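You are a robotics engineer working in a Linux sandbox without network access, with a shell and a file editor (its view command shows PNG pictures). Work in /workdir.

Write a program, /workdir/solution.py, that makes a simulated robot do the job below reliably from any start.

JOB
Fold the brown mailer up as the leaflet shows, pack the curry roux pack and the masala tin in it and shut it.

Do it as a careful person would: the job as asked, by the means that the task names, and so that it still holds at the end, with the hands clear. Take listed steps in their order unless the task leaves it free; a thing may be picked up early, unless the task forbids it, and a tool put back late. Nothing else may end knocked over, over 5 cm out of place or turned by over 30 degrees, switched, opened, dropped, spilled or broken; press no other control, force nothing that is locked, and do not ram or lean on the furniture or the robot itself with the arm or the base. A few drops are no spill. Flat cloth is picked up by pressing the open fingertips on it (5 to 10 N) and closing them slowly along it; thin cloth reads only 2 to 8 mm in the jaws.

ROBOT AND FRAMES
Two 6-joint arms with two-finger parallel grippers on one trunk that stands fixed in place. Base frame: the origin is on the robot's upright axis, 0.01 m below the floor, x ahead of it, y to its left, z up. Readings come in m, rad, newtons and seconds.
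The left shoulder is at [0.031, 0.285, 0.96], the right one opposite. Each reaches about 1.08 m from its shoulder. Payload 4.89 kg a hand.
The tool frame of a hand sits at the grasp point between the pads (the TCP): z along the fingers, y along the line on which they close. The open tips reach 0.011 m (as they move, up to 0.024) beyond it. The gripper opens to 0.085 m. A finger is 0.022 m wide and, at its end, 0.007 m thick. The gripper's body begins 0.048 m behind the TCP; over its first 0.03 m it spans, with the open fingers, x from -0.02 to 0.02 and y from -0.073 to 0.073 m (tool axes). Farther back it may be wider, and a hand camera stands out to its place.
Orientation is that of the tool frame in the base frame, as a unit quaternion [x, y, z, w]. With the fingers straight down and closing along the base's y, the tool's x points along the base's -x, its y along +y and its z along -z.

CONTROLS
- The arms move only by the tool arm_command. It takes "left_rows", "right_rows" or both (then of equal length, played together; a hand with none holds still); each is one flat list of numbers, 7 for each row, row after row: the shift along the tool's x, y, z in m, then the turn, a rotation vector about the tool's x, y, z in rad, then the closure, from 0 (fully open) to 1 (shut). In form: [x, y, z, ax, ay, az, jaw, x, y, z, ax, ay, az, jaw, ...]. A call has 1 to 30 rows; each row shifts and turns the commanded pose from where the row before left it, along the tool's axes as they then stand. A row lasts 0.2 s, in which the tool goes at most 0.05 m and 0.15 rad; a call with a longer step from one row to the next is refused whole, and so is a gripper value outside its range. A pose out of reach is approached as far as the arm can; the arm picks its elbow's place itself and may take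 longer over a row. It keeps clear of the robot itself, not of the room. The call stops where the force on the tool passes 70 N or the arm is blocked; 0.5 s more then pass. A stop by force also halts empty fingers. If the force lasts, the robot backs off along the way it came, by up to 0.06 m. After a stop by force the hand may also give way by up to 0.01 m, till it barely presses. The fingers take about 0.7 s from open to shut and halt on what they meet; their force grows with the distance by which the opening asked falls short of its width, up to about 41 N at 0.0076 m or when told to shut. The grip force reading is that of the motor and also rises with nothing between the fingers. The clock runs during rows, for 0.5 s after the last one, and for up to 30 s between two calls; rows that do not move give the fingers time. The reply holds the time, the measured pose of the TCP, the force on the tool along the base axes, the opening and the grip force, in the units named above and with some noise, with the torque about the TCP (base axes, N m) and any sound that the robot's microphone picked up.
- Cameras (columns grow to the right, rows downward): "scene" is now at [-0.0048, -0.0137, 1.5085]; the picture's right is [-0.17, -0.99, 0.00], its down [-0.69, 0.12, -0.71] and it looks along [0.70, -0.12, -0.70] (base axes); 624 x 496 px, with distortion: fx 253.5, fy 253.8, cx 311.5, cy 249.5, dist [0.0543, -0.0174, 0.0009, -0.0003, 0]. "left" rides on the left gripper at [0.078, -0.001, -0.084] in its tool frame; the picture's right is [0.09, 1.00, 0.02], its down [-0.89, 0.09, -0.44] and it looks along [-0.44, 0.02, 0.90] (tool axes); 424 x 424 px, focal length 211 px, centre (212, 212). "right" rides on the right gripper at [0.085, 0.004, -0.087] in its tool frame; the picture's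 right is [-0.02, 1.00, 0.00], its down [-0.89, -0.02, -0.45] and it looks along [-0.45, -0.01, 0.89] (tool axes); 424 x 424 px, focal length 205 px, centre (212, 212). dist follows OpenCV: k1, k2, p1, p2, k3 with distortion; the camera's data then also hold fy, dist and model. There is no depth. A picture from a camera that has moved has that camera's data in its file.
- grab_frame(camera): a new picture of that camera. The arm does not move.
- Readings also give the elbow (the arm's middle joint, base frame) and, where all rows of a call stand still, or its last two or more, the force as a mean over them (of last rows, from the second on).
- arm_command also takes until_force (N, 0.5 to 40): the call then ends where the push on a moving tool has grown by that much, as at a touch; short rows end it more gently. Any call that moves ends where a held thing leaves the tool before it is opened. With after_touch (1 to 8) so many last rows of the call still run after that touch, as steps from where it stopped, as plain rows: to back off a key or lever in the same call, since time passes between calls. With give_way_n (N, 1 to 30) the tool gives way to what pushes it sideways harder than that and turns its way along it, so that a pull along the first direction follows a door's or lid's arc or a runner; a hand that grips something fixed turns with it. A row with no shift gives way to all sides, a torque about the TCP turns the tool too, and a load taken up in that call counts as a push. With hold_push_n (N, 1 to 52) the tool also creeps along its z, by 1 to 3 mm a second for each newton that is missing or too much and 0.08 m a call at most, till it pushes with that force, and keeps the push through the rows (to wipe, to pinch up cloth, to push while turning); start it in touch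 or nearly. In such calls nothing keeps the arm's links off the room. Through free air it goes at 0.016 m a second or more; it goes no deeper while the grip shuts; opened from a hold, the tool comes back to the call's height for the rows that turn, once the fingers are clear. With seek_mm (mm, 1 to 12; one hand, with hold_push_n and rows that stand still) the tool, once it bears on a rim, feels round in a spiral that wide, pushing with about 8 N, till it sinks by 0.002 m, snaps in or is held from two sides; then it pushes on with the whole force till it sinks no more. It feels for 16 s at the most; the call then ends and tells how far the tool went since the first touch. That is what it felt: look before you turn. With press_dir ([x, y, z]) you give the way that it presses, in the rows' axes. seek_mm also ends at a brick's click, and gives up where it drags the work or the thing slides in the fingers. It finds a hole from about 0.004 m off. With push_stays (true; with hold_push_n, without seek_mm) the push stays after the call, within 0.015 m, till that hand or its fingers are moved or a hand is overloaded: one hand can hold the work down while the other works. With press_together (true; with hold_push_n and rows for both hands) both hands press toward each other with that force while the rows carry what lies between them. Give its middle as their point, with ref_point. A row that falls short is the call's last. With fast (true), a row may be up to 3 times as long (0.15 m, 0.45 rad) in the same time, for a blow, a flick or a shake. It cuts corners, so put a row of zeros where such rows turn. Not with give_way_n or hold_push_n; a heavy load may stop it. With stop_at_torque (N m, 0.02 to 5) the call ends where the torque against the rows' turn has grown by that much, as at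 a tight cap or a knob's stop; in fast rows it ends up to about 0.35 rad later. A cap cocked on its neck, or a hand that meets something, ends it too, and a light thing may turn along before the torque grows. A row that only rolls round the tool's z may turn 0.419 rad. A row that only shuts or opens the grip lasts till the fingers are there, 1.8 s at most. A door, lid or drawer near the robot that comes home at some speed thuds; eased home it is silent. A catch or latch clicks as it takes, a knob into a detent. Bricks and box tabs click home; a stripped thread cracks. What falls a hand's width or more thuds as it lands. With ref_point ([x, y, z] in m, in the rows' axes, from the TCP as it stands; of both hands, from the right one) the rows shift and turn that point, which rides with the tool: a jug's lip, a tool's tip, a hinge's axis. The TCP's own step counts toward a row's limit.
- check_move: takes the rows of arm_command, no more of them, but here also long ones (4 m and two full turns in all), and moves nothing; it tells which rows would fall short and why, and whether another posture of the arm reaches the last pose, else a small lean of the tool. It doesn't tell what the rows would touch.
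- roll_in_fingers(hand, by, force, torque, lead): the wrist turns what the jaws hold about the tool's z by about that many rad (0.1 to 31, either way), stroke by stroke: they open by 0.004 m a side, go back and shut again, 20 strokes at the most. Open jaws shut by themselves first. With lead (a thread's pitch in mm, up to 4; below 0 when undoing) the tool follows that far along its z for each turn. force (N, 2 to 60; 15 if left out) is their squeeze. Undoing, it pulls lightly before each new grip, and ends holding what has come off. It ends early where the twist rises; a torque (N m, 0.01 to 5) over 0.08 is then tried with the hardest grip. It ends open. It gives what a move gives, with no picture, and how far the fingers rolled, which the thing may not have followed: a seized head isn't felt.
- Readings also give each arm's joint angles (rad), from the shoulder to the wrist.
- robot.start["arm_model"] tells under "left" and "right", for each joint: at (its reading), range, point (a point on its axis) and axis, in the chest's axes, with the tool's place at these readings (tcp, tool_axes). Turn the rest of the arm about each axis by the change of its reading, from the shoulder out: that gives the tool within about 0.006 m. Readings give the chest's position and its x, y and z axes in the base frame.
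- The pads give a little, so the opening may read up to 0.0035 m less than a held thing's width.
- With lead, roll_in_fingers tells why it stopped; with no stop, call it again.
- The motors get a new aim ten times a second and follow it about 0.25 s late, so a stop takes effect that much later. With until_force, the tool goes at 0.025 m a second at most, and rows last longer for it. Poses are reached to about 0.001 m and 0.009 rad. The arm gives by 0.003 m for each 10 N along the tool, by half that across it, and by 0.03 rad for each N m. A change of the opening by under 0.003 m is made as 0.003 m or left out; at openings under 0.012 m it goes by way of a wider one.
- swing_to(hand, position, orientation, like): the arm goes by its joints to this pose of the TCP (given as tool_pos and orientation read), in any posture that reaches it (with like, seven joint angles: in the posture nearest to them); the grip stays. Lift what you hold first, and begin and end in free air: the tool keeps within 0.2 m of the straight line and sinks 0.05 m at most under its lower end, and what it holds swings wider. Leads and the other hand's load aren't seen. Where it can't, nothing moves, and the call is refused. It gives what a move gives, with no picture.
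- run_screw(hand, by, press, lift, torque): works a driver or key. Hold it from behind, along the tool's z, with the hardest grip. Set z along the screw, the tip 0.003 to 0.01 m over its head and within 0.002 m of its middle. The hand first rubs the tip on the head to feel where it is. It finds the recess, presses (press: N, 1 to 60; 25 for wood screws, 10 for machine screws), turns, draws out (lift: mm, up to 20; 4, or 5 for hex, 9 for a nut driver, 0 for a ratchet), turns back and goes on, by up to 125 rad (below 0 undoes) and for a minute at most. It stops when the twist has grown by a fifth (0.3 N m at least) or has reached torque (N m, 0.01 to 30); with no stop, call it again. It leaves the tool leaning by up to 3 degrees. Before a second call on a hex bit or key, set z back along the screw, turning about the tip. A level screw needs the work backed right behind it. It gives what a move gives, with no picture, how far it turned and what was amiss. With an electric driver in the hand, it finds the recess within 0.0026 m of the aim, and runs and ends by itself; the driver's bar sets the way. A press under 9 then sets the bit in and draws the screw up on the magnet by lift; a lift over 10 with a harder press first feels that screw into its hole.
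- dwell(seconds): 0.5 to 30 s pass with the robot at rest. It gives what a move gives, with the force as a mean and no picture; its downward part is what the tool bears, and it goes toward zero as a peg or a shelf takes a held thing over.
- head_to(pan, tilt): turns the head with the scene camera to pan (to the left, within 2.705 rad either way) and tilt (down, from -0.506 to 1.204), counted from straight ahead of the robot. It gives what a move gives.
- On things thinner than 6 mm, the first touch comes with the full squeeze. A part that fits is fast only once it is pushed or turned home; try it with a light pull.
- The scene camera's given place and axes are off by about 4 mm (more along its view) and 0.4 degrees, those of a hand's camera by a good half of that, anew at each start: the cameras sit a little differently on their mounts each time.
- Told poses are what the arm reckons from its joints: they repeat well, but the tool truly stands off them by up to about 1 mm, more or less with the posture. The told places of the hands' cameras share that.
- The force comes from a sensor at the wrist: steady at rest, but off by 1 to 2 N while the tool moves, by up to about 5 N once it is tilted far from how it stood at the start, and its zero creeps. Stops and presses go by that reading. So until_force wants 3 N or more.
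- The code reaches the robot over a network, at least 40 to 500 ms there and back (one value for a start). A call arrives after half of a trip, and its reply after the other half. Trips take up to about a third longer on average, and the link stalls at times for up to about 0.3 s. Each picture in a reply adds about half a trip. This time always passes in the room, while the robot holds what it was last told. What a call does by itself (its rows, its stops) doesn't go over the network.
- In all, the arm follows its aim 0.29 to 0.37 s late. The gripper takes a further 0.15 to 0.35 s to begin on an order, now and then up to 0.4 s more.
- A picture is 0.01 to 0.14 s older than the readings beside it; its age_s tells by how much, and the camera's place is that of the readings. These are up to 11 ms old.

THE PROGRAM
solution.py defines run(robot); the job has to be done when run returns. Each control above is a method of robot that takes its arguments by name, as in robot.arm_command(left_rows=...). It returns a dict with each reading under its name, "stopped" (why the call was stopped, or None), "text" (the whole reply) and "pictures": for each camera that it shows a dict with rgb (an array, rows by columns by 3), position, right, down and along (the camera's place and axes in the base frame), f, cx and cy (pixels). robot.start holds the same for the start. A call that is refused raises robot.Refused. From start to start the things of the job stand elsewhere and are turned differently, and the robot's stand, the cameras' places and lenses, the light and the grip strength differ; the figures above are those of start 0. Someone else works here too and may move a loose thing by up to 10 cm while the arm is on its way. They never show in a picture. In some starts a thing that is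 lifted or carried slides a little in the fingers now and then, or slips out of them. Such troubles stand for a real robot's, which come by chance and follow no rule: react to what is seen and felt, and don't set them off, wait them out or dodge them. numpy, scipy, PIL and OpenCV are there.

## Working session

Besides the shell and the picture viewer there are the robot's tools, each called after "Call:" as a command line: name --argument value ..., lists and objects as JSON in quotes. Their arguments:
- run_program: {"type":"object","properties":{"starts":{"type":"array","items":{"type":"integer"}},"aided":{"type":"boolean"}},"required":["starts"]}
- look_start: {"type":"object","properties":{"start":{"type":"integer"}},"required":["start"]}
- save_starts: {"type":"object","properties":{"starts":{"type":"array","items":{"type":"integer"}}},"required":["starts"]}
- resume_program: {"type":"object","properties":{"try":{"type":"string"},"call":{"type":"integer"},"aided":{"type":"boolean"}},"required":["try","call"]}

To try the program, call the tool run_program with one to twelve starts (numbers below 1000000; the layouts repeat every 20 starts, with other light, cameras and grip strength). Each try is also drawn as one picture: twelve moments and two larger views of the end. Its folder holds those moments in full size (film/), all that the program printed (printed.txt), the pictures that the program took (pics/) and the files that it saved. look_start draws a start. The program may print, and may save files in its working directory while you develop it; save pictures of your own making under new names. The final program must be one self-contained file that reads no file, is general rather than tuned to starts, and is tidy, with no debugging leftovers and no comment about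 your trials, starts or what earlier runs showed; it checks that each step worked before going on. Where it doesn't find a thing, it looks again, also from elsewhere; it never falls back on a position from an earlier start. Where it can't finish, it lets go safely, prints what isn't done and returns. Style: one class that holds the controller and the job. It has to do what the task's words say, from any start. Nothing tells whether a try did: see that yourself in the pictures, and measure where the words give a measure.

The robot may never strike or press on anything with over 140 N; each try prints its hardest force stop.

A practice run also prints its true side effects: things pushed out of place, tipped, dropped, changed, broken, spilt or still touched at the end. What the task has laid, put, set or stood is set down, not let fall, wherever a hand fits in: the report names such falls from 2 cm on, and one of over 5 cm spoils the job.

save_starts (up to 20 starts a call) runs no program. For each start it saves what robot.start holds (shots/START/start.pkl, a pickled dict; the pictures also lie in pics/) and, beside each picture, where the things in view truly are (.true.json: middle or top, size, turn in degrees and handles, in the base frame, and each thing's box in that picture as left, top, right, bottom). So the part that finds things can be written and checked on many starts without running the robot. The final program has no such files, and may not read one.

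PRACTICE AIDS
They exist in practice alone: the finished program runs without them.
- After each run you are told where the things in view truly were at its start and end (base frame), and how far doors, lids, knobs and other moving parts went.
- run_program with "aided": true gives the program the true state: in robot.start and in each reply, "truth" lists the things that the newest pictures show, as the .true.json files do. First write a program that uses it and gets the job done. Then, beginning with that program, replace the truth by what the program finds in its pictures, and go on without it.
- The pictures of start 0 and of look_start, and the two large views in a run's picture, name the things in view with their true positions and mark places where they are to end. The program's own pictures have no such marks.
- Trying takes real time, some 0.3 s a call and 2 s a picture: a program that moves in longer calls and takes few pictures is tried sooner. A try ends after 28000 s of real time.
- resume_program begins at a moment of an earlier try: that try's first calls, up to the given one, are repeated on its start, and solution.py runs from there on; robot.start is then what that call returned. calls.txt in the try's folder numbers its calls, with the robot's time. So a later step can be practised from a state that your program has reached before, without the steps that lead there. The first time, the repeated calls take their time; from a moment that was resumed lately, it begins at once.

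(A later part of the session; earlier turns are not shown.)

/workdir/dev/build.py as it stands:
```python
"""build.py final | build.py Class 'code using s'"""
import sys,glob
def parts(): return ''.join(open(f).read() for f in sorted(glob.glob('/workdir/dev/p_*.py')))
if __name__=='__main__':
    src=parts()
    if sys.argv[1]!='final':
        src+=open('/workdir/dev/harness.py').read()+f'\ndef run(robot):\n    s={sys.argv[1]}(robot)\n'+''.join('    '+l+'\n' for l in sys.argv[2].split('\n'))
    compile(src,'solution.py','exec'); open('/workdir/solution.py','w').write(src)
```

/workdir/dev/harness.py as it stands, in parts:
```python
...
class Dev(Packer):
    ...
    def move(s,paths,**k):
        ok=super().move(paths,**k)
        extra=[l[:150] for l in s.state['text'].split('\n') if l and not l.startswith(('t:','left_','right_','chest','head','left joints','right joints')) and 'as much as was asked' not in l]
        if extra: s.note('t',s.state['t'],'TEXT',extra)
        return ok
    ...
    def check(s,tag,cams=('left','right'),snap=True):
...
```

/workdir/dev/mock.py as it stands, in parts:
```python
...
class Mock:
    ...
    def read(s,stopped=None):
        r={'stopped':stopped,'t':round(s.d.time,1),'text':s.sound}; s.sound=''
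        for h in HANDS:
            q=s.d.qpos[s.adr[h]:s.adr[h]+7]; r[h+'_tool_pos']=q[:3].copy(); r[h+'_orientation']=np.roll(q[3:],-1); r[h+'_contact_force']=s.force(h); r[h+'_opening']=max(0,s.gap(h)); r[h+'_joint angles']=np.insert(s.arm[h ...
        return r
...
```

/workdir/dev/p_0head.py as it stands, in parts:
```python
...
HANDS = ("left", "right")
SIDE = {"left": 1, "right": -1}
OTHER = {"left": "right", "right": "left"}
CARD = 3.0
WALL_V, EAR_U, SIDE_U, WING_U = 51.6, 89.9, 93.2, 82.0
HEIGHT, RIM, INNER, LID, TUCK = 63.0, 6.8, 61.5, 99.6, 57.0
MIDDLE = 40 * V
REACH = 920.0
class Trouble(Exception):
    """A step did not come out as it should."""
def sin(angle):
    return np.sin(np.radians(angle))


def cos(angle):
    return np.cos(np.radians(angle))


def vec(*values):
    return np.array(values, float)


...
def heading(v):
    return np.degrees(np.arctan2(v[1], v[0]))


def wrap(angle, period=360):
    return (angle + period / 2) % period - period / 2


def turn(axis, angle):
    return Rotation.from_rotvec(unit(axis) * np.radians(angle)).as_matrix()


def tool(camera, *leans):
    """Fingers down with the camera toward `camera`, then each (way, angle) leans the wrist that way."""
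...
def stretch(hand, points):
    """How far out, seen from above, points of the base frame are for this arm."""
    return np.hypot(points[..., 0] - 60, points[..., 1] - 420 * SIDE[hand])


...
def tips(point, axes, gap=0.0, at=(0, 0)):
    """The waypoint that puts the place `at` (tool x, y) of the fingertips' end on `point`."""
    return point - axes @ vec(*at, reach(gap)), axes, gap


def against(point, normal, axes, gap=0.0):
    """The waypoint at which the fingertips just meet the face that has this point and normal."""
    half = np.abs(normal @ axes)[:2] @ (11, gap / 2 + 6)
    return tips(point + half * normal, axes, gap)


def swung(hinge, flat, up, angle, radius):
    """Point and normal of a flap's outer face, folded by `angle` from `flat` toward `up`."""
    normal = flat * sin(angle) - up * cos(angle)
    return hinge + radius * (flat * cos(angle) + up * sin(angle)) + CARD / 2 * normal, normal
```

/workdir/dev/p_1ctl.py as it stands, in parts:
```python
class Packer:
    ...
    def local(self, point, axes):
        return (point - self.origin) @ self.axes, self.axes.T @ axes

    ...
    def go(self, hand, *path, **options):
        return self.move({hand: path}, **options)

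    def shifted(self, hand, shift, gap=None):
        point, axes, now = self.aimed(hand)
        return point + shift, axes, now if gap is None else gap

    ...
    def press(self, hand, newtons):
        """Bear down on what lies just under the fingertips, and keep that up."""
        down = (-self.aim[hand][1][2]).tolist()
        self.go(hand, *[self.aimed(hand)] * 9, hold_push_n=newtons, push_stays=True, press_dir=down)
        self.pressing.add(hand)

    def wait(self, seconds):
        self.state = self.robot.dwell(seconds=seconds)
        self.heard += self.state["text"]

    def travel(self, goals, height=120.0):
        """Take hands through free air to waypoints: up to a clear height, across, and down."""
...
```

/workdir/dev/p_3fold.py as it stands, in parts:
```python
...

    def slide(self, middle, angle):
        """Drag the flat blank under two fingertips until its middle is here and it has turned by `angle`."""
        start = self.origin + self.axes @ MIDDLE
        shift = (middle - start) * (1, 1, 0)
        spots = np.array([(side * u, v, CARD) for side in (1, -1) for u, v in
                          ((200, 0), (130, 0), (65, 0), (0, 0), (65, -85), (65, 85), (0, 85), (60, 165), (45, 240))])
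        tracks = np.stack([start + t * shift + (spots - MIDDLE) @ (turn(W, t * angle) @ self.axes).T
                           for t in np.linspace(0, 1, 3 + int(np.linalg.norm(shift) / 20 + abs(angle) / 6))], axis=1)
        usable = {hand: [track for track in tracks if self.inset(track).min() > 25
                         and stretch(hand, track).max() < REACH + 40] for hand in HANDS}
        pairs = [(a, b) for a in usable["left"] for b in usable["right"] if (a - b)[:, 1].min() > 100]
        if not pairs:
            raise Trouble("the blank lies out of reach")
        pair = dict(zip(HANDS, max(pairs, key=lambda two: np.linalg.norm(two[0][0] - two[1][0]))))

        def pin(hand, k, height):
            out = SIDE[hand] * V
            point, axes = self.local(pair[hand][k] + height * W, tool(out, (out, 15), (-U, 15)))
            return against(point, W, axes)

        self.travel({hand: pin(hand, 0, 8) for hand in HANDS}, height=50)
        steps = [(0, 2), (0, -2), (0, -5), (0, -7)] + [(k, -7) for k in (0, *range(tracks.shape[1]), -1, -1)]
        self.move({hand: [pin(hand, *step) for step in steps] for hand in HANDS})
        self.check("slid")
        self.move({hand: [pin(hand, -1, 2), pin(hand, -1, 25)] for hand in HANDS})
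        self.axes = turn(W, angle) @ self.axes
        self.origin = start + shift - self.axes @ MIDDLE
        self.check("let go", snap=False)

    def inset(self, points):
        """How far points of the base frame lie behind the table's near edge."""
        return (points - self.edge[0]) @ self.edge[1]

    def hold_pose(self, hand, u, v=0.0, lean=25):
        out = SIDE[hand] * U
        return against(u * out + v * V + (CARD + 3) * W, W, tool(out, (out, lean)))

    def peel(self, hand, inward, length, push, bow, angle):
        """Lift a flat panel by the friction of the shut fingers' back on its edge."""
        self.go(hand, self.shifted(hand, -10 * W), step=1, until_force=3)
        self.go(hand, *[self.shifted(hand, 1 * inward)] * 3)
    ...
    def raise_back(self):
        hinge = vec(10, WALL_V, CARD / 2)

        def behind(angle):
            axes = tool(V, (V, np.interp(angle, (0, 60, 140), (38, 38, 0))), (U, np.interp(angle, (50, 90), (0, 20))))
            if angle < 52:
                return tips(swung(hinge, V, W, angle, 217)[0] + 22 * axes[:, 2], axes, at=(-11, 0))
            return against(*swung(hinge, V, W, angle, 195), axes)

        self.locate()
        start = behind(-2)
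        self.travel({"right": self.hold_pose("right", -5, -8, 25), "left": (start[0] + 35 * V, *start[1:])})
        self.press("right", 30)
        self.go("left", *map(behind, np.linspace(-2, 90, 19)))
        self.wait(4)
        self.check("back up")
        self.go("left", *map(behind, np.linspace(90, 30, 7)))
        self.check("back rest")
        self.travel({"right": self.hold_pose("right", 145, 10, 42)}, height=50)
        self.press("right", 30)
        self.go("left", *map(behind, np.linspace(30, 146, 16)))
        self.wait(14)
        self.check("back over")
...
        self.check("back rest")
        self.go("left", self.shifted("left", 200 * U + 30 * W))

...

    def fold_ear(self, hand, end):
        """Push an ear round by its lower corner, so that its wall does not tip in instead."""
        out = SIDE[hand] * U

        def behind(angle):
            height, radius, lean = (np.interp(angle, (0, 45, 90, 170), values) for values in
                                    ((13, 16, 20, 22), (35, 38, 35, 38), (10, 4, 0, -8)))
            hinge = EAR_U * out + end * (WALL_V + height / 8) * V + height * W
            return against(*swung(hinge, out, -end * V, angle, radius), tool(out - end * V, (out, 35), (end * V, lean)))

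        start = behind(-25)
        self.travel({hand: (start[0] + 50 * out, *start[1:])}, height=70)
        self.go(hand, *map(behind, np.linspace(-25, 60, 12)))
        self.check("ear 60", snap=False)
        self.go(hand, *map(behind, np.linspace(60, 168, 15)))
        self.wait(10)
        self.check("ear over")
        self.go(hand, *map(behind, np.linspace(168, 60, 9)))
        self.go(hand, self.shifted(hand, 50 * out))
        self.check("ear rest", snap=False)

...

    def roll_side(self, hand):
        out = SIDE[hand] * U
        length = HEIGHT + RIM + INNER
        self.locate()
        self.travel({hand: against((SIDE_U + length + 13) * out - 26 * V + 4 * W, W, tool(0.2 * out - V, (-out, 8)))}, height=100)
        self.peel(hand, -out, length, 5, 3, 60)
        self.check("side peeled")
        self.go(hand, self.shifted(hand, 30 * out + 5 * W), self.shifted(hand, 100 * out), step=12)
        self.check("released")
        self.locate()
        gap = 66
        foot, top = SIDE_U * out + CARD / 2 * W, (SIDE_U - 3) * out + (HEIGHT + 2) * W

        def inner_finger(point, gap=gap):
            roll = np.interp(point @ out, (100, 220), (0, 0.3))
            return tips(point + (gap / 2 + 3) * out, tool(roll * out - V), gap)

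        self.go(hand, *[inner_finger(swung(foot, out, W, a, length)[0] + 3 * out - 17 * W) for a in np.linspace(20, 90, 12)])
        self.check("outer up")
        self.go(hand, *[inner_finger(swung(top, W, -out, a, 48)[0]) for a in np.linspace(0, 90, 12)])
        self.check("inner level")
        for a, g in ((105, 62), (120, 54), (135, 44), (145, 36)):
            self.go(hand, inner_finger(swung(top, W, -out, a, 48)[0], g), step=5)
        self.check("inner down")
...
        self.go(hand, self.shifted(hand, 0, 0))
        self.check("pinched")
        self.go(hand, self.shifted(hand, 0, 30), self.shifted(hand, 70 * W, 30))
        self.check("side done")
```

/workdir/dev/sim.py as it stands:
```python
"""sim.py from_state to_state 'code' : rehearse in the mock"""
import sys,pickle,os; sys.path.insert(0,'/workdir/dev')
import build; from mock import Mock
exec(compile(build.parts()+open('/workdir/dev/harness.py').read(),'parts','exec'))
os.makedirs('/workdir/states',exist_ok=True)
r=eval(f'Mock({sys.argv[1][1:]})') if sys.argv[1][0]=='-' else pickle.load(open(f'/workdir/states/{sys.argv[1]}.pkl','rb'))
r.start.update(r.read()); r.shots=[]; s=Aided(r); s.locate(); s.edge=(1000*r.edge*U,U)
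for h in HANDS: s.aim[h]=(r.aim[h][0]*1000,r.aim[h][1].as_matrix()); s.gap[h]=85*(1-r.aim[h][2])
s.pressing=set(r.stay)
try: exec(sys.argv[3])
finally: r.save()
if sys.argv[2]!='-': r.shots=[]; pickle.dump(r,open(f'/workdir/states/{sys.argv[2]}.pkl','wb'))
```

```bash
cd /workdir
python3 - <<'E'
s=open('dev/p_3fold.py').read()
a=s.index('    def slide('); b=s.index('    def fold_ear(')
s=s[:a]+'''    def slide(self, middle, angle):
        """Drag the blank under two fingertips until its middle is here and it has turned by `angle`."""
        start = self.origin + self.axes @ MIDDLE
        shift = (middle - start) * (1, 1, 0)
        spots = np.array([(side * u, v, CARD) for side in (1, -1) for u, v in
                          ((70, -28), (0, -28), (70, 25), (118, 80), (50, 85), (115, 172), (50, 165), (55, 245))])
        tracks = np.stack([start + t * shift + (spots - MIDDLE) @ (turn(W, t * angle) @ self.axes).T
                           for t in np.linspace(0, 1.1, 3 + int(np.linalg.norm(shift) / 25 + abs(angle) / 7))], axis=1)
        usable = {hand: [track for track in tracks if self.inset(track).min() > 20
                         and stretch(hand, track).max() < REACH + 40] for hand in HANDS}
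        pairs = [(a, b) for a in usable["left"] for b in usable["right"] if (a - b)[:, 1].min() > 100]
        if not pairs:
            raise Trouble("the blank lies out of reach")
        pair = dict(zip(HANDS, max(pairs, key=lambda two: np.linalg.norm(two[0][0] - two[1][0]))))

        def pin(hand, k, height):
            out = SIDE[hand] * V
            point, axes = self.local(pair[hand][k] + height * W, tool(out, (out, 12), (-U, 15)))
            return against(point, W, axes)

        self.travel({hand: pin(hand, 0, 8) for hand in HANDS}, height=80)
        steps = [(0, 2), (0, -2), (0, -5)] + [(k, -7) for k in (0, *range(tracks.shape[1]), -1, -1)]
        self.move({hand: [pin(hand, *step) for step in steps + [(-1, 2), (-1, 80)]] for hand in HANDS})
        self.axes = turn(W, angle) @ self.axes
        self.origin = start + shift - self.axes @ MIDDLE
        self.check("slid")

    def inset(self, points):
        """How far points of the base frame lie behind the table's near edge."""
        return (points - self.edge[0]) @ self.edge[1]

    def bring(self, way, inset, slack):
        """Turn the blank until `way` points at the robot, with its floor's middle this far behind the table's edge."""
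        for _ in range(7):
            angle = wrap(180 - heading(self.axes @ way))
            if abs(angle) < slack and abs(self.inset(self.origin) - inset) < slack + 5:
                return
            middle = self.spot + (inset - self.inset(self.spot) - MIDDLE @ way) * U
            self.slide(middle, angle / np.ceil(abs(angle) / 55 + 1e-6))
            self.locate()
        raise Trouble("the blank would not slide into place")

    def hold_pose(self, hand, across, along=0.0, lean=25, near=V):
        """Shut fingertips just over the card, `across` toward the hand's own side and `along` toward the robot."""
        out = SIDE[hand] * np.cross(near, W)
        return against(across * out + along * near + (CARD + 3) * W, W, tool(out, (out, lean)))

    def under(self, near, root, length, angle):
        """The left fingertips beneath a flap that points at the robot and is folded up by `angle`."""
        left = np.cross(near, W)
        hinge = root * near + 22 * left + CARD / 2 * W
        axes = tool(near, (near, np.interp(angle, (60, 140), (38, 0))), (left, np.interp(angle, (50, 90), (0, 20))))
        if angle < 52:
            return tips(swung(hinge, near, W, angle, length - 2)[0] + 20 * axes[:, 2], axes, at=(-11, 0))
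        return against(*swung(hinge, near, W, angle, length - 22), axes)

    def lift_flap(self, near, root, length, angle):
        """Break the crease of a flap that hangs over the table's edge by lifting it from below."""
        start = self.under(near, root, length, -2)
        self.travel({"right": self.hold_pose("right", -10, -8, near=near), "left": (start[0] + 35 * near, *start[1:])}, 90)
        self.press("right", 30)
        self.go("left", (start[0] + 8 * near, *start[1:]),
                *[self.under(near, root, length, a) for a in np.linspace(-2, angle, 18)])
        self.wait(3)
        self.check("lifted")
        self.go("left", *[self.under(near, root, length, a) for a in np.linspace(angle, angle / 4, 7)])
        self.go("left", self.shifted("left", 45 * near))
        self.check("rest", snap=False)

    def break_creases(self):
        """Carry each flap that lies flat on the table round to its edge and bend it up a little."""
        first = U if self.axes[0, 0] < 0 else -U
        for near in (first, -V, -first):
            if near @ V:
                self.bring(near, 55, 9)
                self.lift_flap(near, WALL_V, HEIGHT - 0.6, 65)
            else:
                self.bring(near, 105, 18)
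                self.lift_flap(near, SIDE_U, HEIGHT + RIM + INNER, 48)
            self.locate()
        self.bring(V, 125, 4)

    def raise_back(self):
        def behind(angle):
            return self.under(V, WALL_V, HEIGHT + LID + TUCK, angle)

        self.locate()
        self.lift_flap(V, WALL_V, HEIGHT + LID + TUCK, 90)
        self.travel({"right": self.hold_pose("right", 145, 10, 42)}, height=50)
        self.press("right", 30)
        self.go("left", *map(behind, np.linspace(22, 146, 18)))
        self.wait(14)
        self.check("back over")
        self.go("left", *map(behind, np.linspace(146, 60, 11)))
        self.check("back rest")
        self.go("left", self.shifted("left", 200 * U + 30 * W))

    def raise_front(self):
        hinge, axes = vec(60, -WALL_V, CARD / 2), tool(U, (U, 20))

        def behind(angle):
            if angle < 90:
                return against(swung(hinge, -V, W, angle, HEIGHT)[0] - 12 * W, -V, axes)
            return against(*swung(hinge, -V, W, angle, HEIGHT - 12), axes)

        start = behind(22)
        self.travel({"right": self.hold_pose("right", 0, 38, 30), "left": (start[0] - 12 * V, *start[1:])}, height=80)
        self.press("right", 35)
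        self.go("left", *map(behind, np.linspace(22, 137, 24)))
        self.wait(14)
        self.check("front over")
        self.go("left", *map(behind, np.linspace(137, 55, 9)))
        self.check("front rest")

'''+s[b:]
a=s.index('    def roll_side(')
s=s[:a]+'''    def roll_side(self, hand):
        """Stand a side wall up, roll its inner wall over the ears and pinch it until the tab clicks in."""
        out = SIDE[hand] * U
        foot, top = SIDE_U * out + CARD / 2 * W, (SIDE_U - 3) * out + (HEIGHT + 2) * W

        def inner_finger(point, gap=66, lean=0):
            roll = np.interp(point @ out, (100, 220), (0, 0.3)) + lean / 150
            return tips(point, tool(roll * out - V, (out, lean)), gap, at=(0, -SIDE[hand] * (gap / 2 + 3)))

        def rising(angle):
            lean = np.interp(angle, (30, 80), (25, 0))
            edge = swung(foot, out, W, angle, HEIGHT + RIM + INNER + 1)[0]
            return inner_finger(edge + 3 * out - 17 * (cos(lean) * W + sin(lean) * out), np.interp(angle, (30, 80), (0, 66)), lean)

        self.locate()
        start = rising(11)
        self.travel({hand: (start[0] + 30 * out, *start[1:])}, height=100)
        self.go(hand, *map(rising, np.linspace(11, 90, 20)))
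        self.check("outer up")
        self.go(hand, *[inner_finger(swung(top, W, -out, a, 48)[0]) for a in np.linspace(0, 90, 12)])
        self.check("inner level")
        self.go(hand, *[inner_finger(swung(top, W, -out, a, 48)[0], gap)
                        for a, gap in ((105, 62), (120, 54), (135, 44), (145, 36))], step=4)
        self.check("inner down")
        self.go(hand, tips((SIDE_U - RIM / 2) * out + 24 * W, tool(-V), 10), step=2)
        self.go(hand, self.shifted(hand, 0, 0))
        self.check("pinched")
        self.go(hand, self.shifted(hand, 0, 30), self.shifted(hand, 70 * W, 30))
        self.check("side done")
'''
s=s.replace("self.travel({hand: (start[0] + 50 * out, *start[1:])}, height=70)","self.travel({hand: (start[0] + 50 * out, *start[1:])}, height=85)")
open('dev/p_3fold.py','w').write(s)
s=open('dev/harness.py').read()
a=s.index("        goal=90")
s=s[:a]+"        s.spot=s.edge[0]+90*n+0*V\n"
open('dev/harness.py','w').write(s)
s=open('dev/sim.py').read()
s=s.replace("s.edge=(1000*r.edge*U,U)","s.edge=(1000*r.edge*U,U); s.spot=s.edge[0]")
open('dev/sim.py','w').write(s)
E
python3 dev/sim.py '-c=(.781,-.068,.741),yaw=97,edge=.63' p 's.az=200; s.break_creases()' | cut -c1-170
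```

```text
[7.9] slid:  | [ 5.7 -6.9  1.6] yaw -1 tilt 0 Fl [0. 0. 0.] Fr [0. 0. 0.] gaps 0.0 0.0
        l-pad|base:28 r+pad|lBear:39 {'arms': 269}
[13.4] slid:  | [-0.4 -5.   1.5] yaw 0 tilt 0 Fl [0. 0. 0.] Fr [0. 0. 0.] gaps 0.0 0.0
        l-pad|base:30 r+pad|llid wing:35 {'arms': 269}
[23.6] lifted: RO=40 RT=9 RI=8 | [-0.   0.   1.5] yaw 0 tilt 0 Fl [ 1.3 -0.1 -0.6] Fr [-0.   0.  29.9] gaps 0.0 0.0
        l+pad|rinner:1 l-pad|rinner:1 r+pad|base:15 r-pad|base:15 {'arms': 224}
[25.9] rest: RO=20 RT=3 RI=3 | [-0.   0.   1.5] yaw 0 tilt 0 Fl [0. 0. 0.] Fr [-0.  0. 30.] gaps 0.0 0.0
        l+pad|rinner:1 l-pad|rinner:1 r+pad|base:15 r-pad|base:15 {'arms': 224}
[34.2] slid:  | [-4.6 -5.5  1.5] yaw -1 tilt 0 Fl [0. 0. 0.] Fr [0. 0. 0.] gaps 0.0 0.0
        l-pad|base:29 r+pad|base:0 r+pad|tuck flap:35 r-pad|base:0 {'arms': 240}
[39.3] slid:  | [-6.  -3.   1.6] yaw 0 tilt 0 Fl [0. 0. 0.] Fr [0. 0. 0.] gaps 0.0 0.0
        l-pad|base:33 r+pad|tuck flap:31 {'arms': 264}
[49.5] lifted: F=62 rfe=-8 RO=18 | [-0.   0.1  1.5] yaw 0 tilt 0 Fl [ 2.8 -3.4 -4.6] Fr [-0.1  0.3 30.1] gaps 0.2 0.0
        l+pad|Fwall:2 l-pad|Fwall:7 r+pad|base:17 r-pad|base:15 router|rFear:8 {'arms': 187}
[51.8] rest: F=33 rfe=0 RO=20 | [-0.   0.1  1.5] yaw 0 tilt 0 Fl [0. 0. 0.] Fr [-0.   0.3 30. ] gaps 0.0 0.0
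        l+pad|Fwall:0 l-pad|Fwall:5 r+pad|base:16 r-pad|base:15 router|rFear:8 {'arms': 187}
[60.1] slid:  | [-5.4  3.2  1.6] yaw 0 tilt 0 Fl [0. 0. 0.] Fr [0. 0. 0.] gaps 0.0 0.0
        l-pad|tuck flap:34 r+pad|base:29 {'arms': 130}
[65.2] slid:  | [-4.4  3.7  1.5] yaw 0 tilt 0 Fl [0. 0. 0.] Fr [0. 0. 0.] gaps 0.0 0.0
        l-pad|tuck flap:38 r+pad|base:40 {'arms': 350}
[75.4] lifted: LO=38 LT=12 LI=10 | [ 0.  -0.   1.6] yaw 0 tilt 0 Fl [-2.3  0.3  0.6] Fr [ 0.1 -0.1 29.8] gaps 0.0 0.0
        l+pad|linner:3 l-pad|linner:3 r+pad|base:16 r-pad|base:15 {'arms': 212}
[77.7] rest: LO=18 LT=4 LI=4 | [ 0.  -0.1  1.6] yaw 0 tilt 0 Fl [0. 0. 0.] Fr [ 0.1 -0.2 29.3] gaps 0.0 0.0
        l+pad|linner:1 l-pad|linner:2 r+pad|base:16 r-pad|base:15 {'arms': 212}
[86.2] slid:  | [-1.5  6.4  1.6] yaw 0 tilt 0 Fl [0. 0. 0.] Fr [0. 0. 0.] gaps 0.0 0.0
        l-pad|rlid wing:34 r+pad|base:24 {'arms': 191}
[91.7] slid:  | [2.1 4.8 1.6] yaw -2 tilt 0 Fl [0. 0. 0.] Fr [0. 0. 0.] gaps 0.0 0.0
        l-pad|rBear:29 r+pad|base:31 {'arms': 265}
```

View /workdir/pics/m.png

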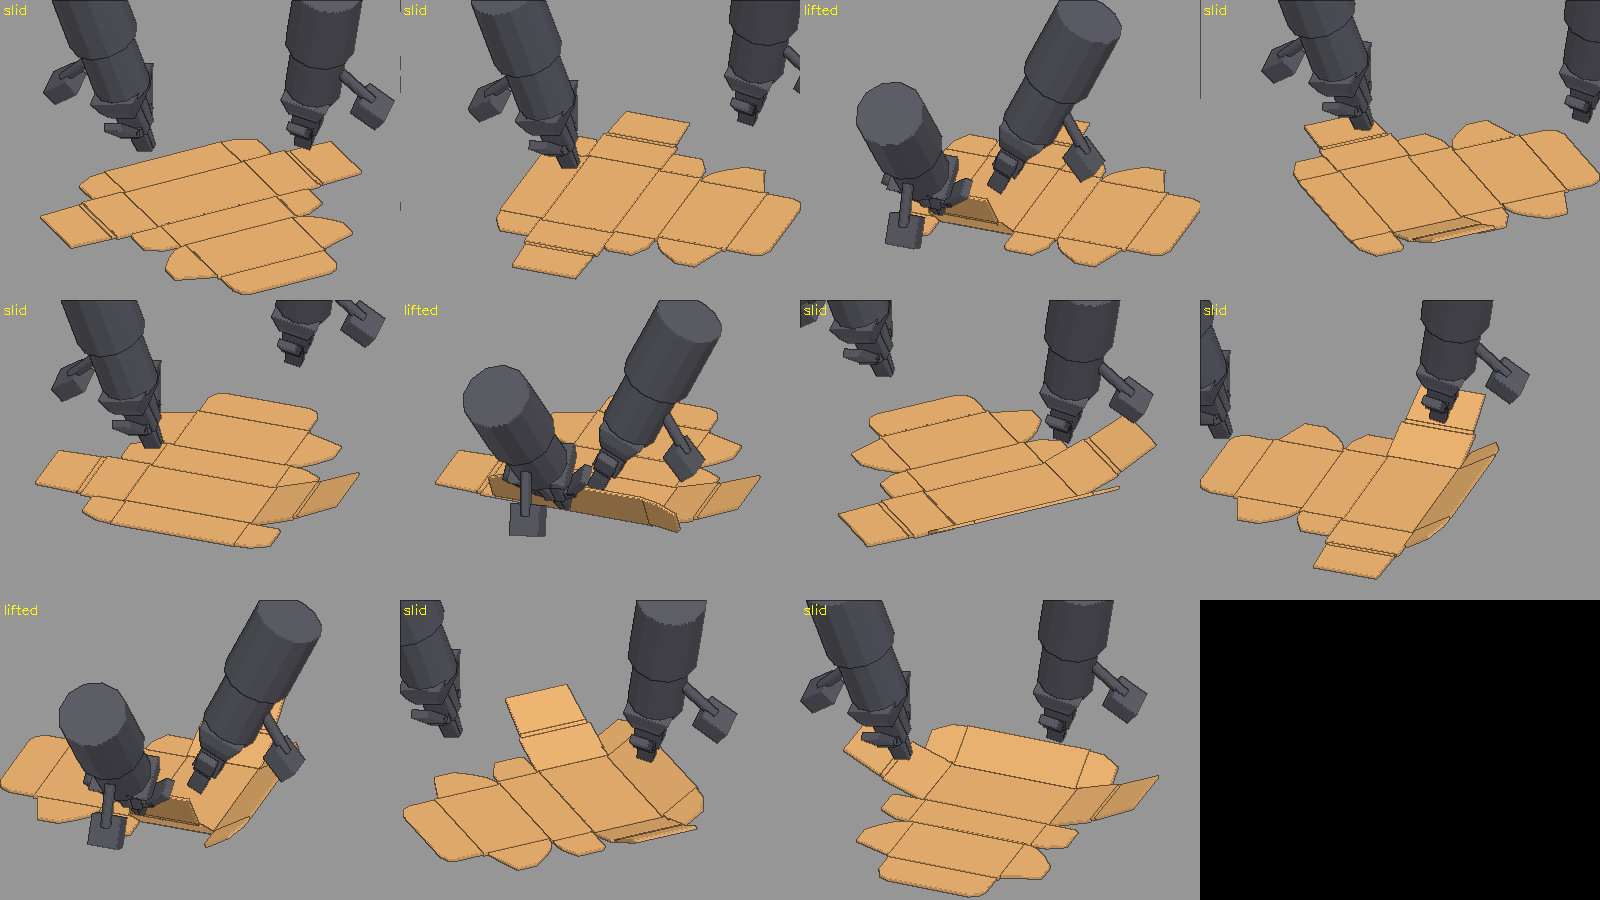

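```bash
cd /workdir
python3 - <<'E'
s=open('dev/p_3fold.py').read()
s=s.replace("((70, -28), (0, -28), (70, 25), (118, 80), (50, 85), (115, 172), (50, 165), (55, 245))","((200, 20), (130, 30), (60, 30), (118, 85), (50, 95), (115, 172), (50, 165), (55, 245))").replace("(out, 12), (-U, 15)","(out, 10), (-U, 15)")
a=s.index('    def lift_flap('); b=s.index('    def fold_ear(')
s=s[:a]+'''    def lift_flap(self, near, length, angle, along):
        """Hold the floor down and fold the wall that hangs over the table's edge up from below."""
        start = self.under(near, length, -2)
        self.travel({"right": self.hold_pose("right", 0, along, near=near), "left": (start[0] + 35 * near, *start[1:])}, 90)
        self.press("right", 30)
        self.go("left", (start[0] + 8 * near, *start[1:]))
        self.sweep(near, length, -2, angle)

    def sweep(self, near, length, first, last):
        self.go("left", *[self.under(near, length, a) for a in np.linspace(first, last, 2 + abs(last - first) // 6)])

    def raise_front(self):
        self.bring(-V, 55, 9)
        self.lift_flap(-V, HEIGHT - 1, 138, -40)
        self.wait(14)
        self.check("front over")
        self.sweep(-V, HEIGHT - 1, 138, 55)
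        self.check("front rest")

    def raise_back(self):
        length = HEIGHT + LID + TUCK
        self.bring(V, 125, 4)
        self.lift_flap(V, length, 90, -8)
        self.check("back up")
        self.sweep(V, length, 90, 25)
        self.travel({"right": self.hold_pose("right", 145, 10, 42)}, height=50)
        self.press("right", 30)
        self.sweep(V, length, 25, 146)
        self.wait(14)
        self.check("back over")
        self.sweep(V, length, 146, 60)
        self.check("back rest")
        self.go("left", self.shifted("left", 200 * U + 30 * W))

'''+s[b:]
s=s.replace("def under(self, near, root, length, angle)","def under(self, near, length, angle)").replace("hinge = root * near + 22 * left","hinge = WALL_V * near + (50 if length < HEIGHT else 10) * left")
s=s.replace("length - 22), axes)","min(0.82 * length + 16, length - 12)), axes)")
a=s.index('    def roll_side(')
s=s[:a]+'''    def roll_side(self, hand):
        """Stand a side wall up, roll its inner wall over the ears and pinch it until the tab clicks in."""
        holder, out = OTHER[hand], SIDE[hand] * U
        foot, top = SIDE_U * out + CARD / 2 * W, (SIDE_U - 3) * out + (HEIGHT + 2) * W

        def holding(tilt, gap=0.0, down=0.0):
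            pivot, swing = WALL_V * V, turn(U, -tilt)
            point = pivot + swing @ (-45 * out - 2 * WALL_V * V + (36 - down) * W)
            return tips(point, swing @ tool(-out, (-out, 15)))[:2] + (gap,)

        def inner_finger(point, gap=66, lean=0):
            roll = np.interp(point @ out, (100, 220), (0, 0.3)) + lean / 150
            return tips(point, tool(roll * out - V, (out, lean)), gap, at=(0, -SIDE[hand] * (gap / 2 + 3)))

        def rising(angle):
            lean, gap = np.interp(angle, (30, 80), (30, 0)), np.interp(angle, (30, 80), (0, 66))
            edge = swung(foot, out, W, angle, HEIGHT + RIM + INNER)[0] - 28 * V
            return inner_finger(edge + 6 * out - 17 * (cos(lean) * W + sin(lean) * out), gap, lean)

        self.locate()
        start = rising(11)
        self.travel({hand: (start[0] + 35 * out, *start[1:]), holder: holding(0, 55)}, height=100)
        self.go(holder, holding(0, 25), holding(0), holding(0))
        self.check("gripped")
        self.go(holder, *map(holding, np.linspace(0, 18, 7)))
        self.go(hand, start, step=8)
        self.check("tipped")
        self.move({hand: [rising(a) for a in np.linspace(11, 18, 8)],
                   holder: [holding(a) for a in np.linspace(18, 0, 7)] + [holding(0, down=4)]})
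        self.check("propped")
        self.go(hand, *map(rising, np.linspace(18, 90, 16)))
        self.check("outer up")
        self.go(hand, *[inner_finger(swung(top, W, -out, a, 48)[0] - 28 * (1 - a / 90) * V) for a in np.linspace(0, 90, 12)])
        self.check("inner level")
        self.go(hand, *[inner_finger(swung(top, W, -out, a, 48)[0], gap)
                        for a, gap in ((105, 62), (120, 54), (135, 44), (145, 36))], step=4)
        self.check("inner down")
        self.go(hand, tips((SIDE_U - RIM / 2) * out + 24 * W, tool(-V), 10), step=2)
        self.go(hand, self.shifted(hand, 0, 0))
        self.check("pinched")
        self.go(hand, self.shifted(hand, 0, 30), self.shifted(hand, 70 * W, 30))
        self.go(holder, holding(0), holding(0, 45), (holding(0)[0] + 60 * W, *holding(0, 45)[1:]))
        self.check("side done")
'''
open('dev/p_3fold.py','w').write(s)
E
python3 dev/sim.py '-c=(.781,-.068,.741),yaw=97,edge=.63' a 's.az=200; s.raise_front(); s.raise_back()' | cut -c1-170 | grep -v slid:; python3 dev/sim.py a b 's.quiet=True; s.fold_ears("left"); s.fold_ears("right"); s.quiet=False; s.check("ears")' | cut -c1-170;  python3 dev/sim.py b c 's.az=-20; s.el=20; s.roll_side("right")'
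```

```text
        l-pad|base:34 r+pad|linner:42 {'arms': 257}
        l-pad|base:23 r+pad|llid wing:32 {'arms': 227}
        l-pad|linner:47 r+pad|tuck flap:38 {'arms': 206}
        l-pad|linner:29 r+pad|rlid wing:36 {'arms': 385}
[37.6] front over: F=136 lfe=-2 rfe=-2 | [-0.3  0.5  1.5] yaw 0 tilt 0 Fl [-1.9  0.4  9. ] Fr [-0.4  1.1 29.9] gaps 0.0 0.0
        l+pad|Fwall:5 l-pad|Fwall:6 lFear|base:9 louter|lFear:4 r+pad|base:35 r-pad|base:18 rFear|base:9 router|rFear:4 {'arms': 172}
[40.8] front rest: F=81 lfe=0 rfe=0 | [-0.3  0.5  1.4] yaw 0 tilt 0 Fl [0. 0. 0.] Fr [-0.3  1.4 36.9] gaps 0.0 0.0
        l+pad|Fwall:4 l-pad|Fwall:1 lFear|base:8 louter|lFear:4 r+pad|base:19 r-pad|base:18 rFear|base:8 router|rFear:4 {'arms': 172}
    astray {'left': array([ 3.3,  4.7, 17.2])}
        l+pad|Fwall:24 l-pad|base:28 l-pad|Fwall:73 lFear|base:419 louter|lFear:44 r+pad|table:30 rFear|base:419 router|rFear:44 {'arms': 220}
    astray {'left': array([ 0.4, -5.8, -8.3])}
        l-pad|linner:122 l-pad|table:68 r+pad|tuck flap:35 {'arms': 353}
    astray {'left': array([-0.3, -0.2, -6. ])}
        l-pad|base:35 r+pad|llid wing:32 {'arms': 213}
        l-pad|base:30 r+pad|linner:33 {'arms': 262}
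    astray {'right': array([-0.5,  2.7, 10.8])}
[79.9] back up: F=120 B=64 lid=16 tuck=2 | [  2.  -12.7  11.7] yaw -1 tilt 11 Fl [-0.7  1.8  1.1] Fr [ 3.8  6.2 21.5] gaps 0.0 0.0
        l+follower|tuck flap:81 l+pad|tuck flap:9 l-pad|tuck flap:70 r+coupler|lid:1 r+pad|base:5 r-coupler|Fwall:55 {'arms': 198}
[92.6] back over: F=99 B=133 LO=-1 LT=2 | [  2.1 -12.3   1. ] yaw 1 tilt 0 Fl [0. 0. 0.] Fr [ 2.5 -0.8  5.6] gaps 0.0 0.0
        l+pad|tuck flap:2 l-pad|tuck flap:3 lBear|base:2 r+coupler|lid:1 r+pad|base:2 r+pad|louter:25 r+pad|table:15 r-coupler|Fwall:22 r-pad|louter:23 r-pad|table:6 rBea
[96.1] back rest: B=78 LO=-0 LT=1 lid=9 | [ 3.6 -0.7  1.6] yaw 5 tilt 0 Fl [0. 0. 0.] Fr [ 0.7 -0.7 28.6] gaps 0.0 0.0
        l+pad|tuck flap:2 lBear|base:1 louter|lBear:1 r+pad|louter:28 r-pad|louter:28 rBear|base:1 router|rBear:1 {'arms': 344}
[161.4] ears: F=142 B=76 lfe=-8 rfe=-7 lbe=96 rbe=99 LT=1 lid=9 tuck=2 | [1.7 9.1 1.5] yaw -10 tilt 0 Fl [ 0.3  5.5 29.2] Fr [0. 0. 0.] gaps 0.0 0.0
         {}
[167.3] gripped: F=90 B=78 rfe=1 lbe=96 rbe=99 LT=1 lid=9 tuck=2 | [ 1.  -0.   1.6] yaw 0 tilt 0 Fl [0.1 0.1 0.1] Fr [0. 0. 0.] gaps 2.6 0.0
        l+follower|Fwall:10 l+link|Fwall:2 l+pad|Fwall:40 l-pad|Fwall:40 lFear|base:53 louter|lFear:3 rFear|base:53 router|rFear:4 {'arms': 430, 'right UNREACHED': 461, 'right q': [-0.11, 1.95, 0.03, -1.15, -1.1, 0.03], 'right LOW': -218}
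[170.2] tipped: F=95 B=75 LO=3 LT=5 LI=4 | [ 7.8  3.9 19.4] yaw 1 tilt 13 Fl [ 9.1 -0.2 -0.3] Fr [-9.4  0.   0.4] gaps 2.5 0.0
        l+pad|Fwall:44 l-pad|Fwall:44 louter|lFear:0 r-pad|linner:11 {'arms': 481, 'right UNREACHED': 386, 'right q': [-0.07, 1.95, 0.03, -1.15, -1.09, 0.06], 'right LOW': -217}
[172.1] propped: F=90 B=78 LT=16 LI=15 | [5.6 0.5 1.6] yaw 0 tilt 0 Fl [ 8.2  1.8 10.7] Fr [-7.1 -0.9  1.9] gaps 2.6 0.0
        l+pad|Fwall:81 l-pad|Fwall:84 louter|lFear:4 r-pad|linner:7 {'right UNREACHED': 398, 'right q': [-0.07, 1.95, 0.03, -1.15, -1.09, 0.06], 'right LOW': -217, 'arms': 481}
[175.5] outer up: LO=0 LI=4 | [3.3 0.2 1.7] yaw 0 tilt 0 Fl [2.2 0.4 8.8] Fr [0. 0. 0.] gaps 2.7 66.0
        l+pad|Fwall:40 l-pad|Fwall:41 louter|lFear:8 r-pad|linner:6 {'right UNREACHED': 398, 'right q': [0.25, 1.88, 0.03, -1.15, -1.54, -0.07], 'right LOW': -217, 'arms': 150}
[178.1] inner level: F=91 | [5.3 1.1 2.1] yaw -1 tilt 0 Fl [8.  4.5 8.7] Fr [-20.7  -3.5  22.6] gaps 2.6 66.6
        l+pad|Fwall:41 l-pad|Fwall:42 r-coupler|lpalm:22 {'right UNREACHED': 292, 'right q': [0.32, 1.88, 0.03, -1.15, -1.55, 0.0], 'right LOW': -39, 'arms': 97}
[181.2] inner down: F=90 | [3.3 0.1 1.6] yaw 0 tilt 0 Fl [1.6 0.3 6.8] Fr [0. 0. 0.] gaps 2.6 36.0
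        l+pad|Fwall:43 l-pad|Fwall:45 r-coupler|lpalm:23 {'right UNREACHED': 241, 'right q': [0.28, 1.88, 0.03, -1.15, -1.55, -0.04], 'right LOW': -39, 'arms': 98}
[186.9] pinched: lbe=74 | [3.2 0.1 1.6] yaw 0 tilt 0 Fl [1.2 0.4 6.7] Fr [ 0.3 -0.  -0.2] gaps 2.7 2.4
        l+pad|Fwall:40 l-pad|Fwall:41 r+pad|lBear:1 {'right UNREACHED': 213, 'right q': [0.22, 1.88, 0.03, -1.15, -1.55, -0.1], 'right LOW': -39, 'arms': 131}
[188.8] side done: F=99 lbe=96 | [ 2.9 -0.6  1.6] yaw 0 tilt 0 Fl [0. 0. 0.] Fr [0. 0. 0.] gaps 45.0 30.0
        l+pad|Fwall:40 l-pad|Fwall:41 {'right UNREACHED': 369, 'right q': [0.23, 1.61, 0.03, -1.15, -1.57, -0.09], 'right LOW': -132, 'arms': 176}
```

View /workdir/pics/m.png

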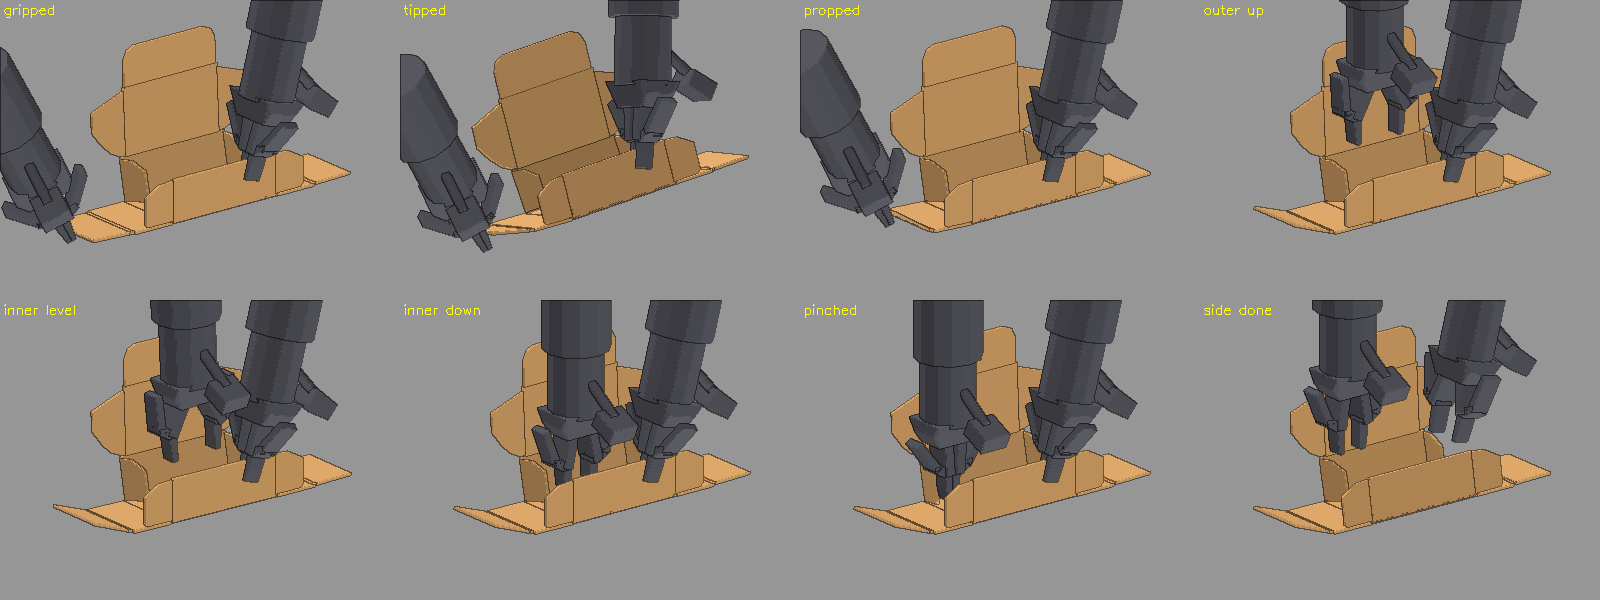

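```bash
cd /workdir && python3 - <<'E'
s=open('dev/p_3fold.py').read()
s=s.replace("at=(0, -SIDE[hand] * (gap / 2 + 3))","at=(0, SIDE[hand] * (gap / 2 + 3))").replace("for hand in HANDS}, height=80)","for hand in HANDS})").replace("(-1, 80)]]","(-1, 95)]]").replace("*start[1:])}, 90)","*start[1:])})").replace("*start[1:])}, height=85)","*start[1:])}, height=70)").replace("holding(0, 55)}, height=100)","holding(0, 55)})")
s=s.replace("138, 55)\n","138, 55)\n        self.go(\"left\", self.shifted(\"left\", -25 * V))\n")
open('dev/p_3fold.py','w').write(s)
E
python3 dev/sim.py '-c=(.781,-.068,.741),yaw=97,edge=.63' a 's.az=200; s.raise_front(); s.raise_back()' | cut -c1-170 | grep -v slid:|tail -12; python3 dev/sim.py a b 's.quiet=True; s.fold_ears("left"); s.fold_ears("right"); s.quiet=False; s.check("ears")' | cut -c1-170;  python3 dev/sim.py b c 's.az=-20; s.el=20; s.roll_side("right")'
```

```text
[42.9] front rest: F=81 lfe=0 rfe=0 | [-0.3  0.6  1.5] yaw 0 tilt 0 Fl [0. 0. 0.] Fr [-0.3  1.4 29.8] gaps 0.0 0.0
        l+pad|Fwall:4 l-pad|Fwall:0 lFear|base:9 louter|lFear:4 r+pad|base:16 r-pad|base:15 rFear|base:9 router|rFear:4 {'arms': 172}
        l-pad|llid wing:27 r+pad|rinner:40 {'arms': 231}
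        l-pad|lid:33 r+pad|rinner:31 {'arms': 266}
        l-pad|rlid wing:39 r+pad|base:48 {'arms': 181}
        l-pad|rinner:31 r+pad|base:36 {'arms': 262}
[80.6] back up: B=80 lid=13 tuck=3 | [-0.  -0.   1.5] yaw 0 tilt 0 Fl [-0.5  0.9  1.1] Fr [-0.1 -0.2 30.2] gaps 0.0 0.0
        l+pad|tuck flap:2 l-pad|tuck flap:3 r+pad|base:19 r-pad|base:18 {'arms': 209}
[93.3] back over: B=134 LT=1 lid=16 tuck=4 | [-0.1 -0.4  1.7] yaw 0 tilt 0 Fl [0.8 0.4 0.6] Fr [-0.2 -0.1 24.5] gaps 0.0 0.0
        l+pad|tuck flap:1 l-pad|tuck flap:1 lBear|base:5 louter|lBear:3 r+pad|base:18 r+pad|louter:20 r-pad|base:19 r-pad|louter:21 rBear|base:5 router|rBear:3 {'arms': 2
[96.7] back rest: B=79 lid=9 tuck=2 | [ 0.  -0.7  1.7] yaw 0 tilt 0 Fl [0. 0. 0.] Fr [-0.1  0.2 26. ] gaps 0.0 0.0
        l+pad|tuck flap:1 lBear|base:3 louter|lBear:2 r+pad|louter:14 r-pad|louter:14 rBear|base:3 router|rBear:2 {'arms': 344}
[159.6] ears: F=81 B=79 lfe=98 rfe=98 lbe=89 rbe=90 lid=9 tuck=2 | [3.2 1.6 1.5] yaw -2 tilt 0 Fl [ 2.4  1.3 28. ] Fr [0. 0. 0.] gaps 0.0 0.0
         {}
[165.9] gripped: F=90 B=79 lfe=98 rfe=98 lbe=89 rbe=90 lid=9 tuck=2 | [-0.2 -0.   1.9] yaw 0 tilt 0 Fl [-0.1 -0.2  0.1] Fr [0. 0. 0.] gaps 2.6 0.0
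        l+pad|Fwall:41 l-pad|Fwall:40 {'arms': 317}
[168.8] tipped: F=91 B=76 | [ 3.7  3.2 18.1] yaw 0 tilt 17 Fl [ 8.5 -0.6  0.4] Fr [-8.7  0.3 -0.2] gaps 2.6 0.0
        l+pad|Fwall:41 l-pad|Fwall:40 r-pad|linner:8 {'arms': 376}
[170.7] propped: F=90 B=79 LO=6 LT=11 LI=10 | [3.5 0.8 1.5] yaw 0 tilt 0 Fl [ 6.5 -4.8 12.6] Fr [-6.4 -1.2  1.3] gaps 2.5 0.0
        l+pad|Fwall:71 l-pad|Fwall:74 r-pad|linner:7 {'arms': 366}
[174.1] outer up: LO=13 LT=12 LI=6 | [ 1.6 -0.   1.6] yaw 0 tilt 0 Fl [ 1.9 -0.3  7.6] Fr [0. 0. 0.] gaps 2.7 66.0
        l+pad|Fwall:72 l-pad|Fwall:74 r-pad|linner:5 {'arms': 232}
[176.7] inner level:  | [ 1.5 -0.1  1.7] yaw 0 tilt 0 Fl [ 1.5 -0.5  7.6] Fr [0. 0. 0.] gaps 2.7 66.0
        l+pad|Fwall:41 l-pad|Fwall:40 {'arms': 169}
[179.2] inner down:  | [ 1.4 -0.1  1.7] yaw 0 tilt 0 Fl [ 1.2 -0.5  7.4] Fr [0. 0. 0.] gaps 2.7 35.9
        l+pad|Fwall:41 l-pad|Fwall:40 {'arms': 166}
[180.7] pinched: lfe=90 | [ 1.1 -0.1  1.6] yaw 0 tilt 0 Fl [ 0.1 -0.5  7.3] Fr [ 2.3  0.1 -0.7] gaps 2.7 2.6
        l+pad|Fwall:41 l-pad|Fwall:40 r+pad|lBear:24 r+pad|lFear:16 r-pad|lBear:25 r-pad|lFear:19 {'arms': 172}
[182.8] side done: F=81 lfe=98 | [1.  0.9 1.6] yaw 0 tilt 0 Fl [0. 0. 0.] Fr [0. 0. 0.] gaps 45.0 30.0
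        l+pad|Fwall:41 l-pad|Fwall:40 {'arms': 177}
```

```bash
cd /workdir && python3 - <<'E'
s=open('dev/p_3fold.py').read()
a=s.index('        def inner_finger('); b=s.index('        self.check("inner level")')
s=s[:a]+'''        def inner_finger(point, gap=66):
            roll = np.interp(point @ out, (100, 220), (0, 0.3))
            return tips(point, tool(roll * out - V), gap, at=(0, SIDE[hand] * (gap / 2 + 3)))

        def edge(angle):
            return swung(foot, out, W, angle, HEIGHT + RIM + INNER - 1)[0]

        def beneath(angle):
            axes = tool(out, (out, 33))
            return tips(edge(angle) - 32 * V + 21 * axes[:, 2], axes, at=(-11, 0))

        self.locate()
        start = beneath(14)
        self.travel({hand: (start[0] + 35 * out, *start[1:]), holder: holding(0, 55)})
        self.go(holder, holding(0, 25), holding(0), holding(0))
        self.check("gripped")
        self.go(holder, *map(holding, np.linspace(0, 22, 7)))
        self.go(hand, start, step=8)
        self.check("tipped")
        self.move({hand: [beneath(a) for a in np.linspace(14, 20, 8)],
                   holder: [holding(a) for a in np.linspace(22, 0, 7)] + [holding(0, down=4)]})
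        self.check("propped")
        self.go(hand, *map(beneath, np.linspace(20, 80, 13)))
        self.check("lifted")
        self.go(hand, *map(beneath, np.linspace(80, 25, 7)))
        self.go(hand, self.shifted(hand, 30 * out), inner_finger(edge(25) + 30 * out - 17 * W))
        self.check("turned")
        self.go(hand, *[inner_finger(edge(a) + 6 * out - 17 * W) for a in np.linspace(25, 90, 14)], step=12)
        self.check("outer up")
        self.go(hand, *[inner_finger(swung(top, W, -out, a, 48)[0]) for a in np.linspace(0, 90, 12)])
'''+s[b:]
open('dev/p_3fold.py','w').write(s)
E
python3 dev/sim.py b c 's.az=-20; s.el=20; s.roll_side("right")' | cut -c1-190
```

```text
[164.5] gripped: F=90 B=79 lfe=98 rfe=98 lbe=89 rbe=90 lid=9 tuck=2 | [-0.1 -0.   1.6] yaw 0 tilt 0 Fl [ 0.1 -0.2  0.1] Fr [0. 0. 0.] gaps 2.6 0.0
        l+pad|Fwall:40 l-pad|Fwall:40 {'arms': 317}
[167.4] tipped: B=75 | [ 2.1  4.4 21.2] yaw 0 tilt 21 Fl [ 6.1 -0.3  0.4] Fr [-6.4  0.2 -0.2] gaps 2.6 0.0
        l+pad|Fwall:44 l-pad|Fwall:43 r+pad|linner:5 {'arms': 380}
[169.3] propped: B=79 LO=8 LT=10 LI=10 | [2.  0.7 1.5] yaw 0 tilt 0 Fl [ 4.6 -0.7  9.8] Fr [-5.3 -0.9  1. ] gaps 2.6 0.0
        l+pad|Fwall:56 l-pad|Fwall:58 r+pad|linner:5 r-pad|linner:2 {'arms': 368}
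[172.1] lifted: LO=77 LT=8 LI=6 | [ 1.8 -0.   1.7] yaw 0 tilt 0 Fl [ 2.3 -0.3  6.8] Fr [-0.9 -0.5  0.1] gaps 2.6 0.0
        l+pad|Fwall:52 l-pad|Fwall:52 r+pad|linner:2 r-pad|linner:3 {'arms': 274}
[176.2] turned: LO=38 LT=3 LI=3 | [ 1.6 -0.1  1.7] yaw 0 tilt 0 Fl [ 1.7 -0.5  6.6] Fr [0. 0. 0.] gaps 2.6 66.1
        l+pad|Fwall:41 l-pad|Fwall:40 r+pad|linner:1 r-pad|linner:0 {'arms': 274}
[179.4] outer up: LO=80 LT=9 LI=8 | [ 1.5 -0.1  1.7] yaw 0 tilt 0 Fl [ 1.1 -0.4  6.3] Fr [-0.8 -0.3  0.9] gaps 2.6 66.0
        l+pad|Fwall:48 l-pad|Fwall:48 r-coupler|linner:4 r-pad|linner:1 {'arms': 236}
[182.1] inner level: lbe=92 LO=90 LT=73 LI=17 | [ 2.4 -0.2  1.6] yaw 0 tilt 0 Fl [ 1.  -0.7  2. ] Fr [-0.8 -0.3  3.2] gaps 2.7 66.1
        l+pad|Fwall:41 l-pad|Fwall:41 louter|lBear:0 louter|lFear:5 lwall top|lBear:22 r-pad|linner:3 {'arms': 169}
[184.5] inner down: lfe=93 lbe=89 LO=88 LT=79 LI=74 | [ 1.8 -0.2  1.6] yaw 0 tilt 0 Fl [-1.4  4.   3.8] Fr [ 0.9 -1.2  2.8] gaps 2.6 36.1
        l+pad|Fwall:61 l-pad|Fwall:61 linner|lBear:3 linner|lFear:0 louter|lBear:1 louter|lFear:1 lwall top|lBear:43 r-pad|linner:5 {'arms': 166}
    t 185.5 TEXT ['click']
[186.0] pinched: B=80 lfe=90 LO=90 LT=76 LI=105 | [ 1.2 -0.1  1.7] yaw 0 tilt 0 Fl [-2.1 -0.1  2. ] Fr [ 2.5  0.  -0. ] gaps 2.6 9.0
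        l+pad|Fwall:42 l-pad|Fwall:42 linner|lBear:4 linner|lFear:3 louter|lBear:1 lwall top|lBear:16 r+pad|louter:39 r-pad|linner:41 {'arms': 172, 'left CLICK': 1}
[187.9] side done: F=88 LI=103 | [ 1.9 -0.2  1.6] yaw 0 tilt 0 Fl [0. 0. 0.] Fr [0. 0. 0.] gaps 45.0 30.0
        l+pad|Fwall:40 l-pad|Fwall:40 linner|lBear:3 linner|lFear:1 lwall top|lBear:15 {'arms': 177}
```

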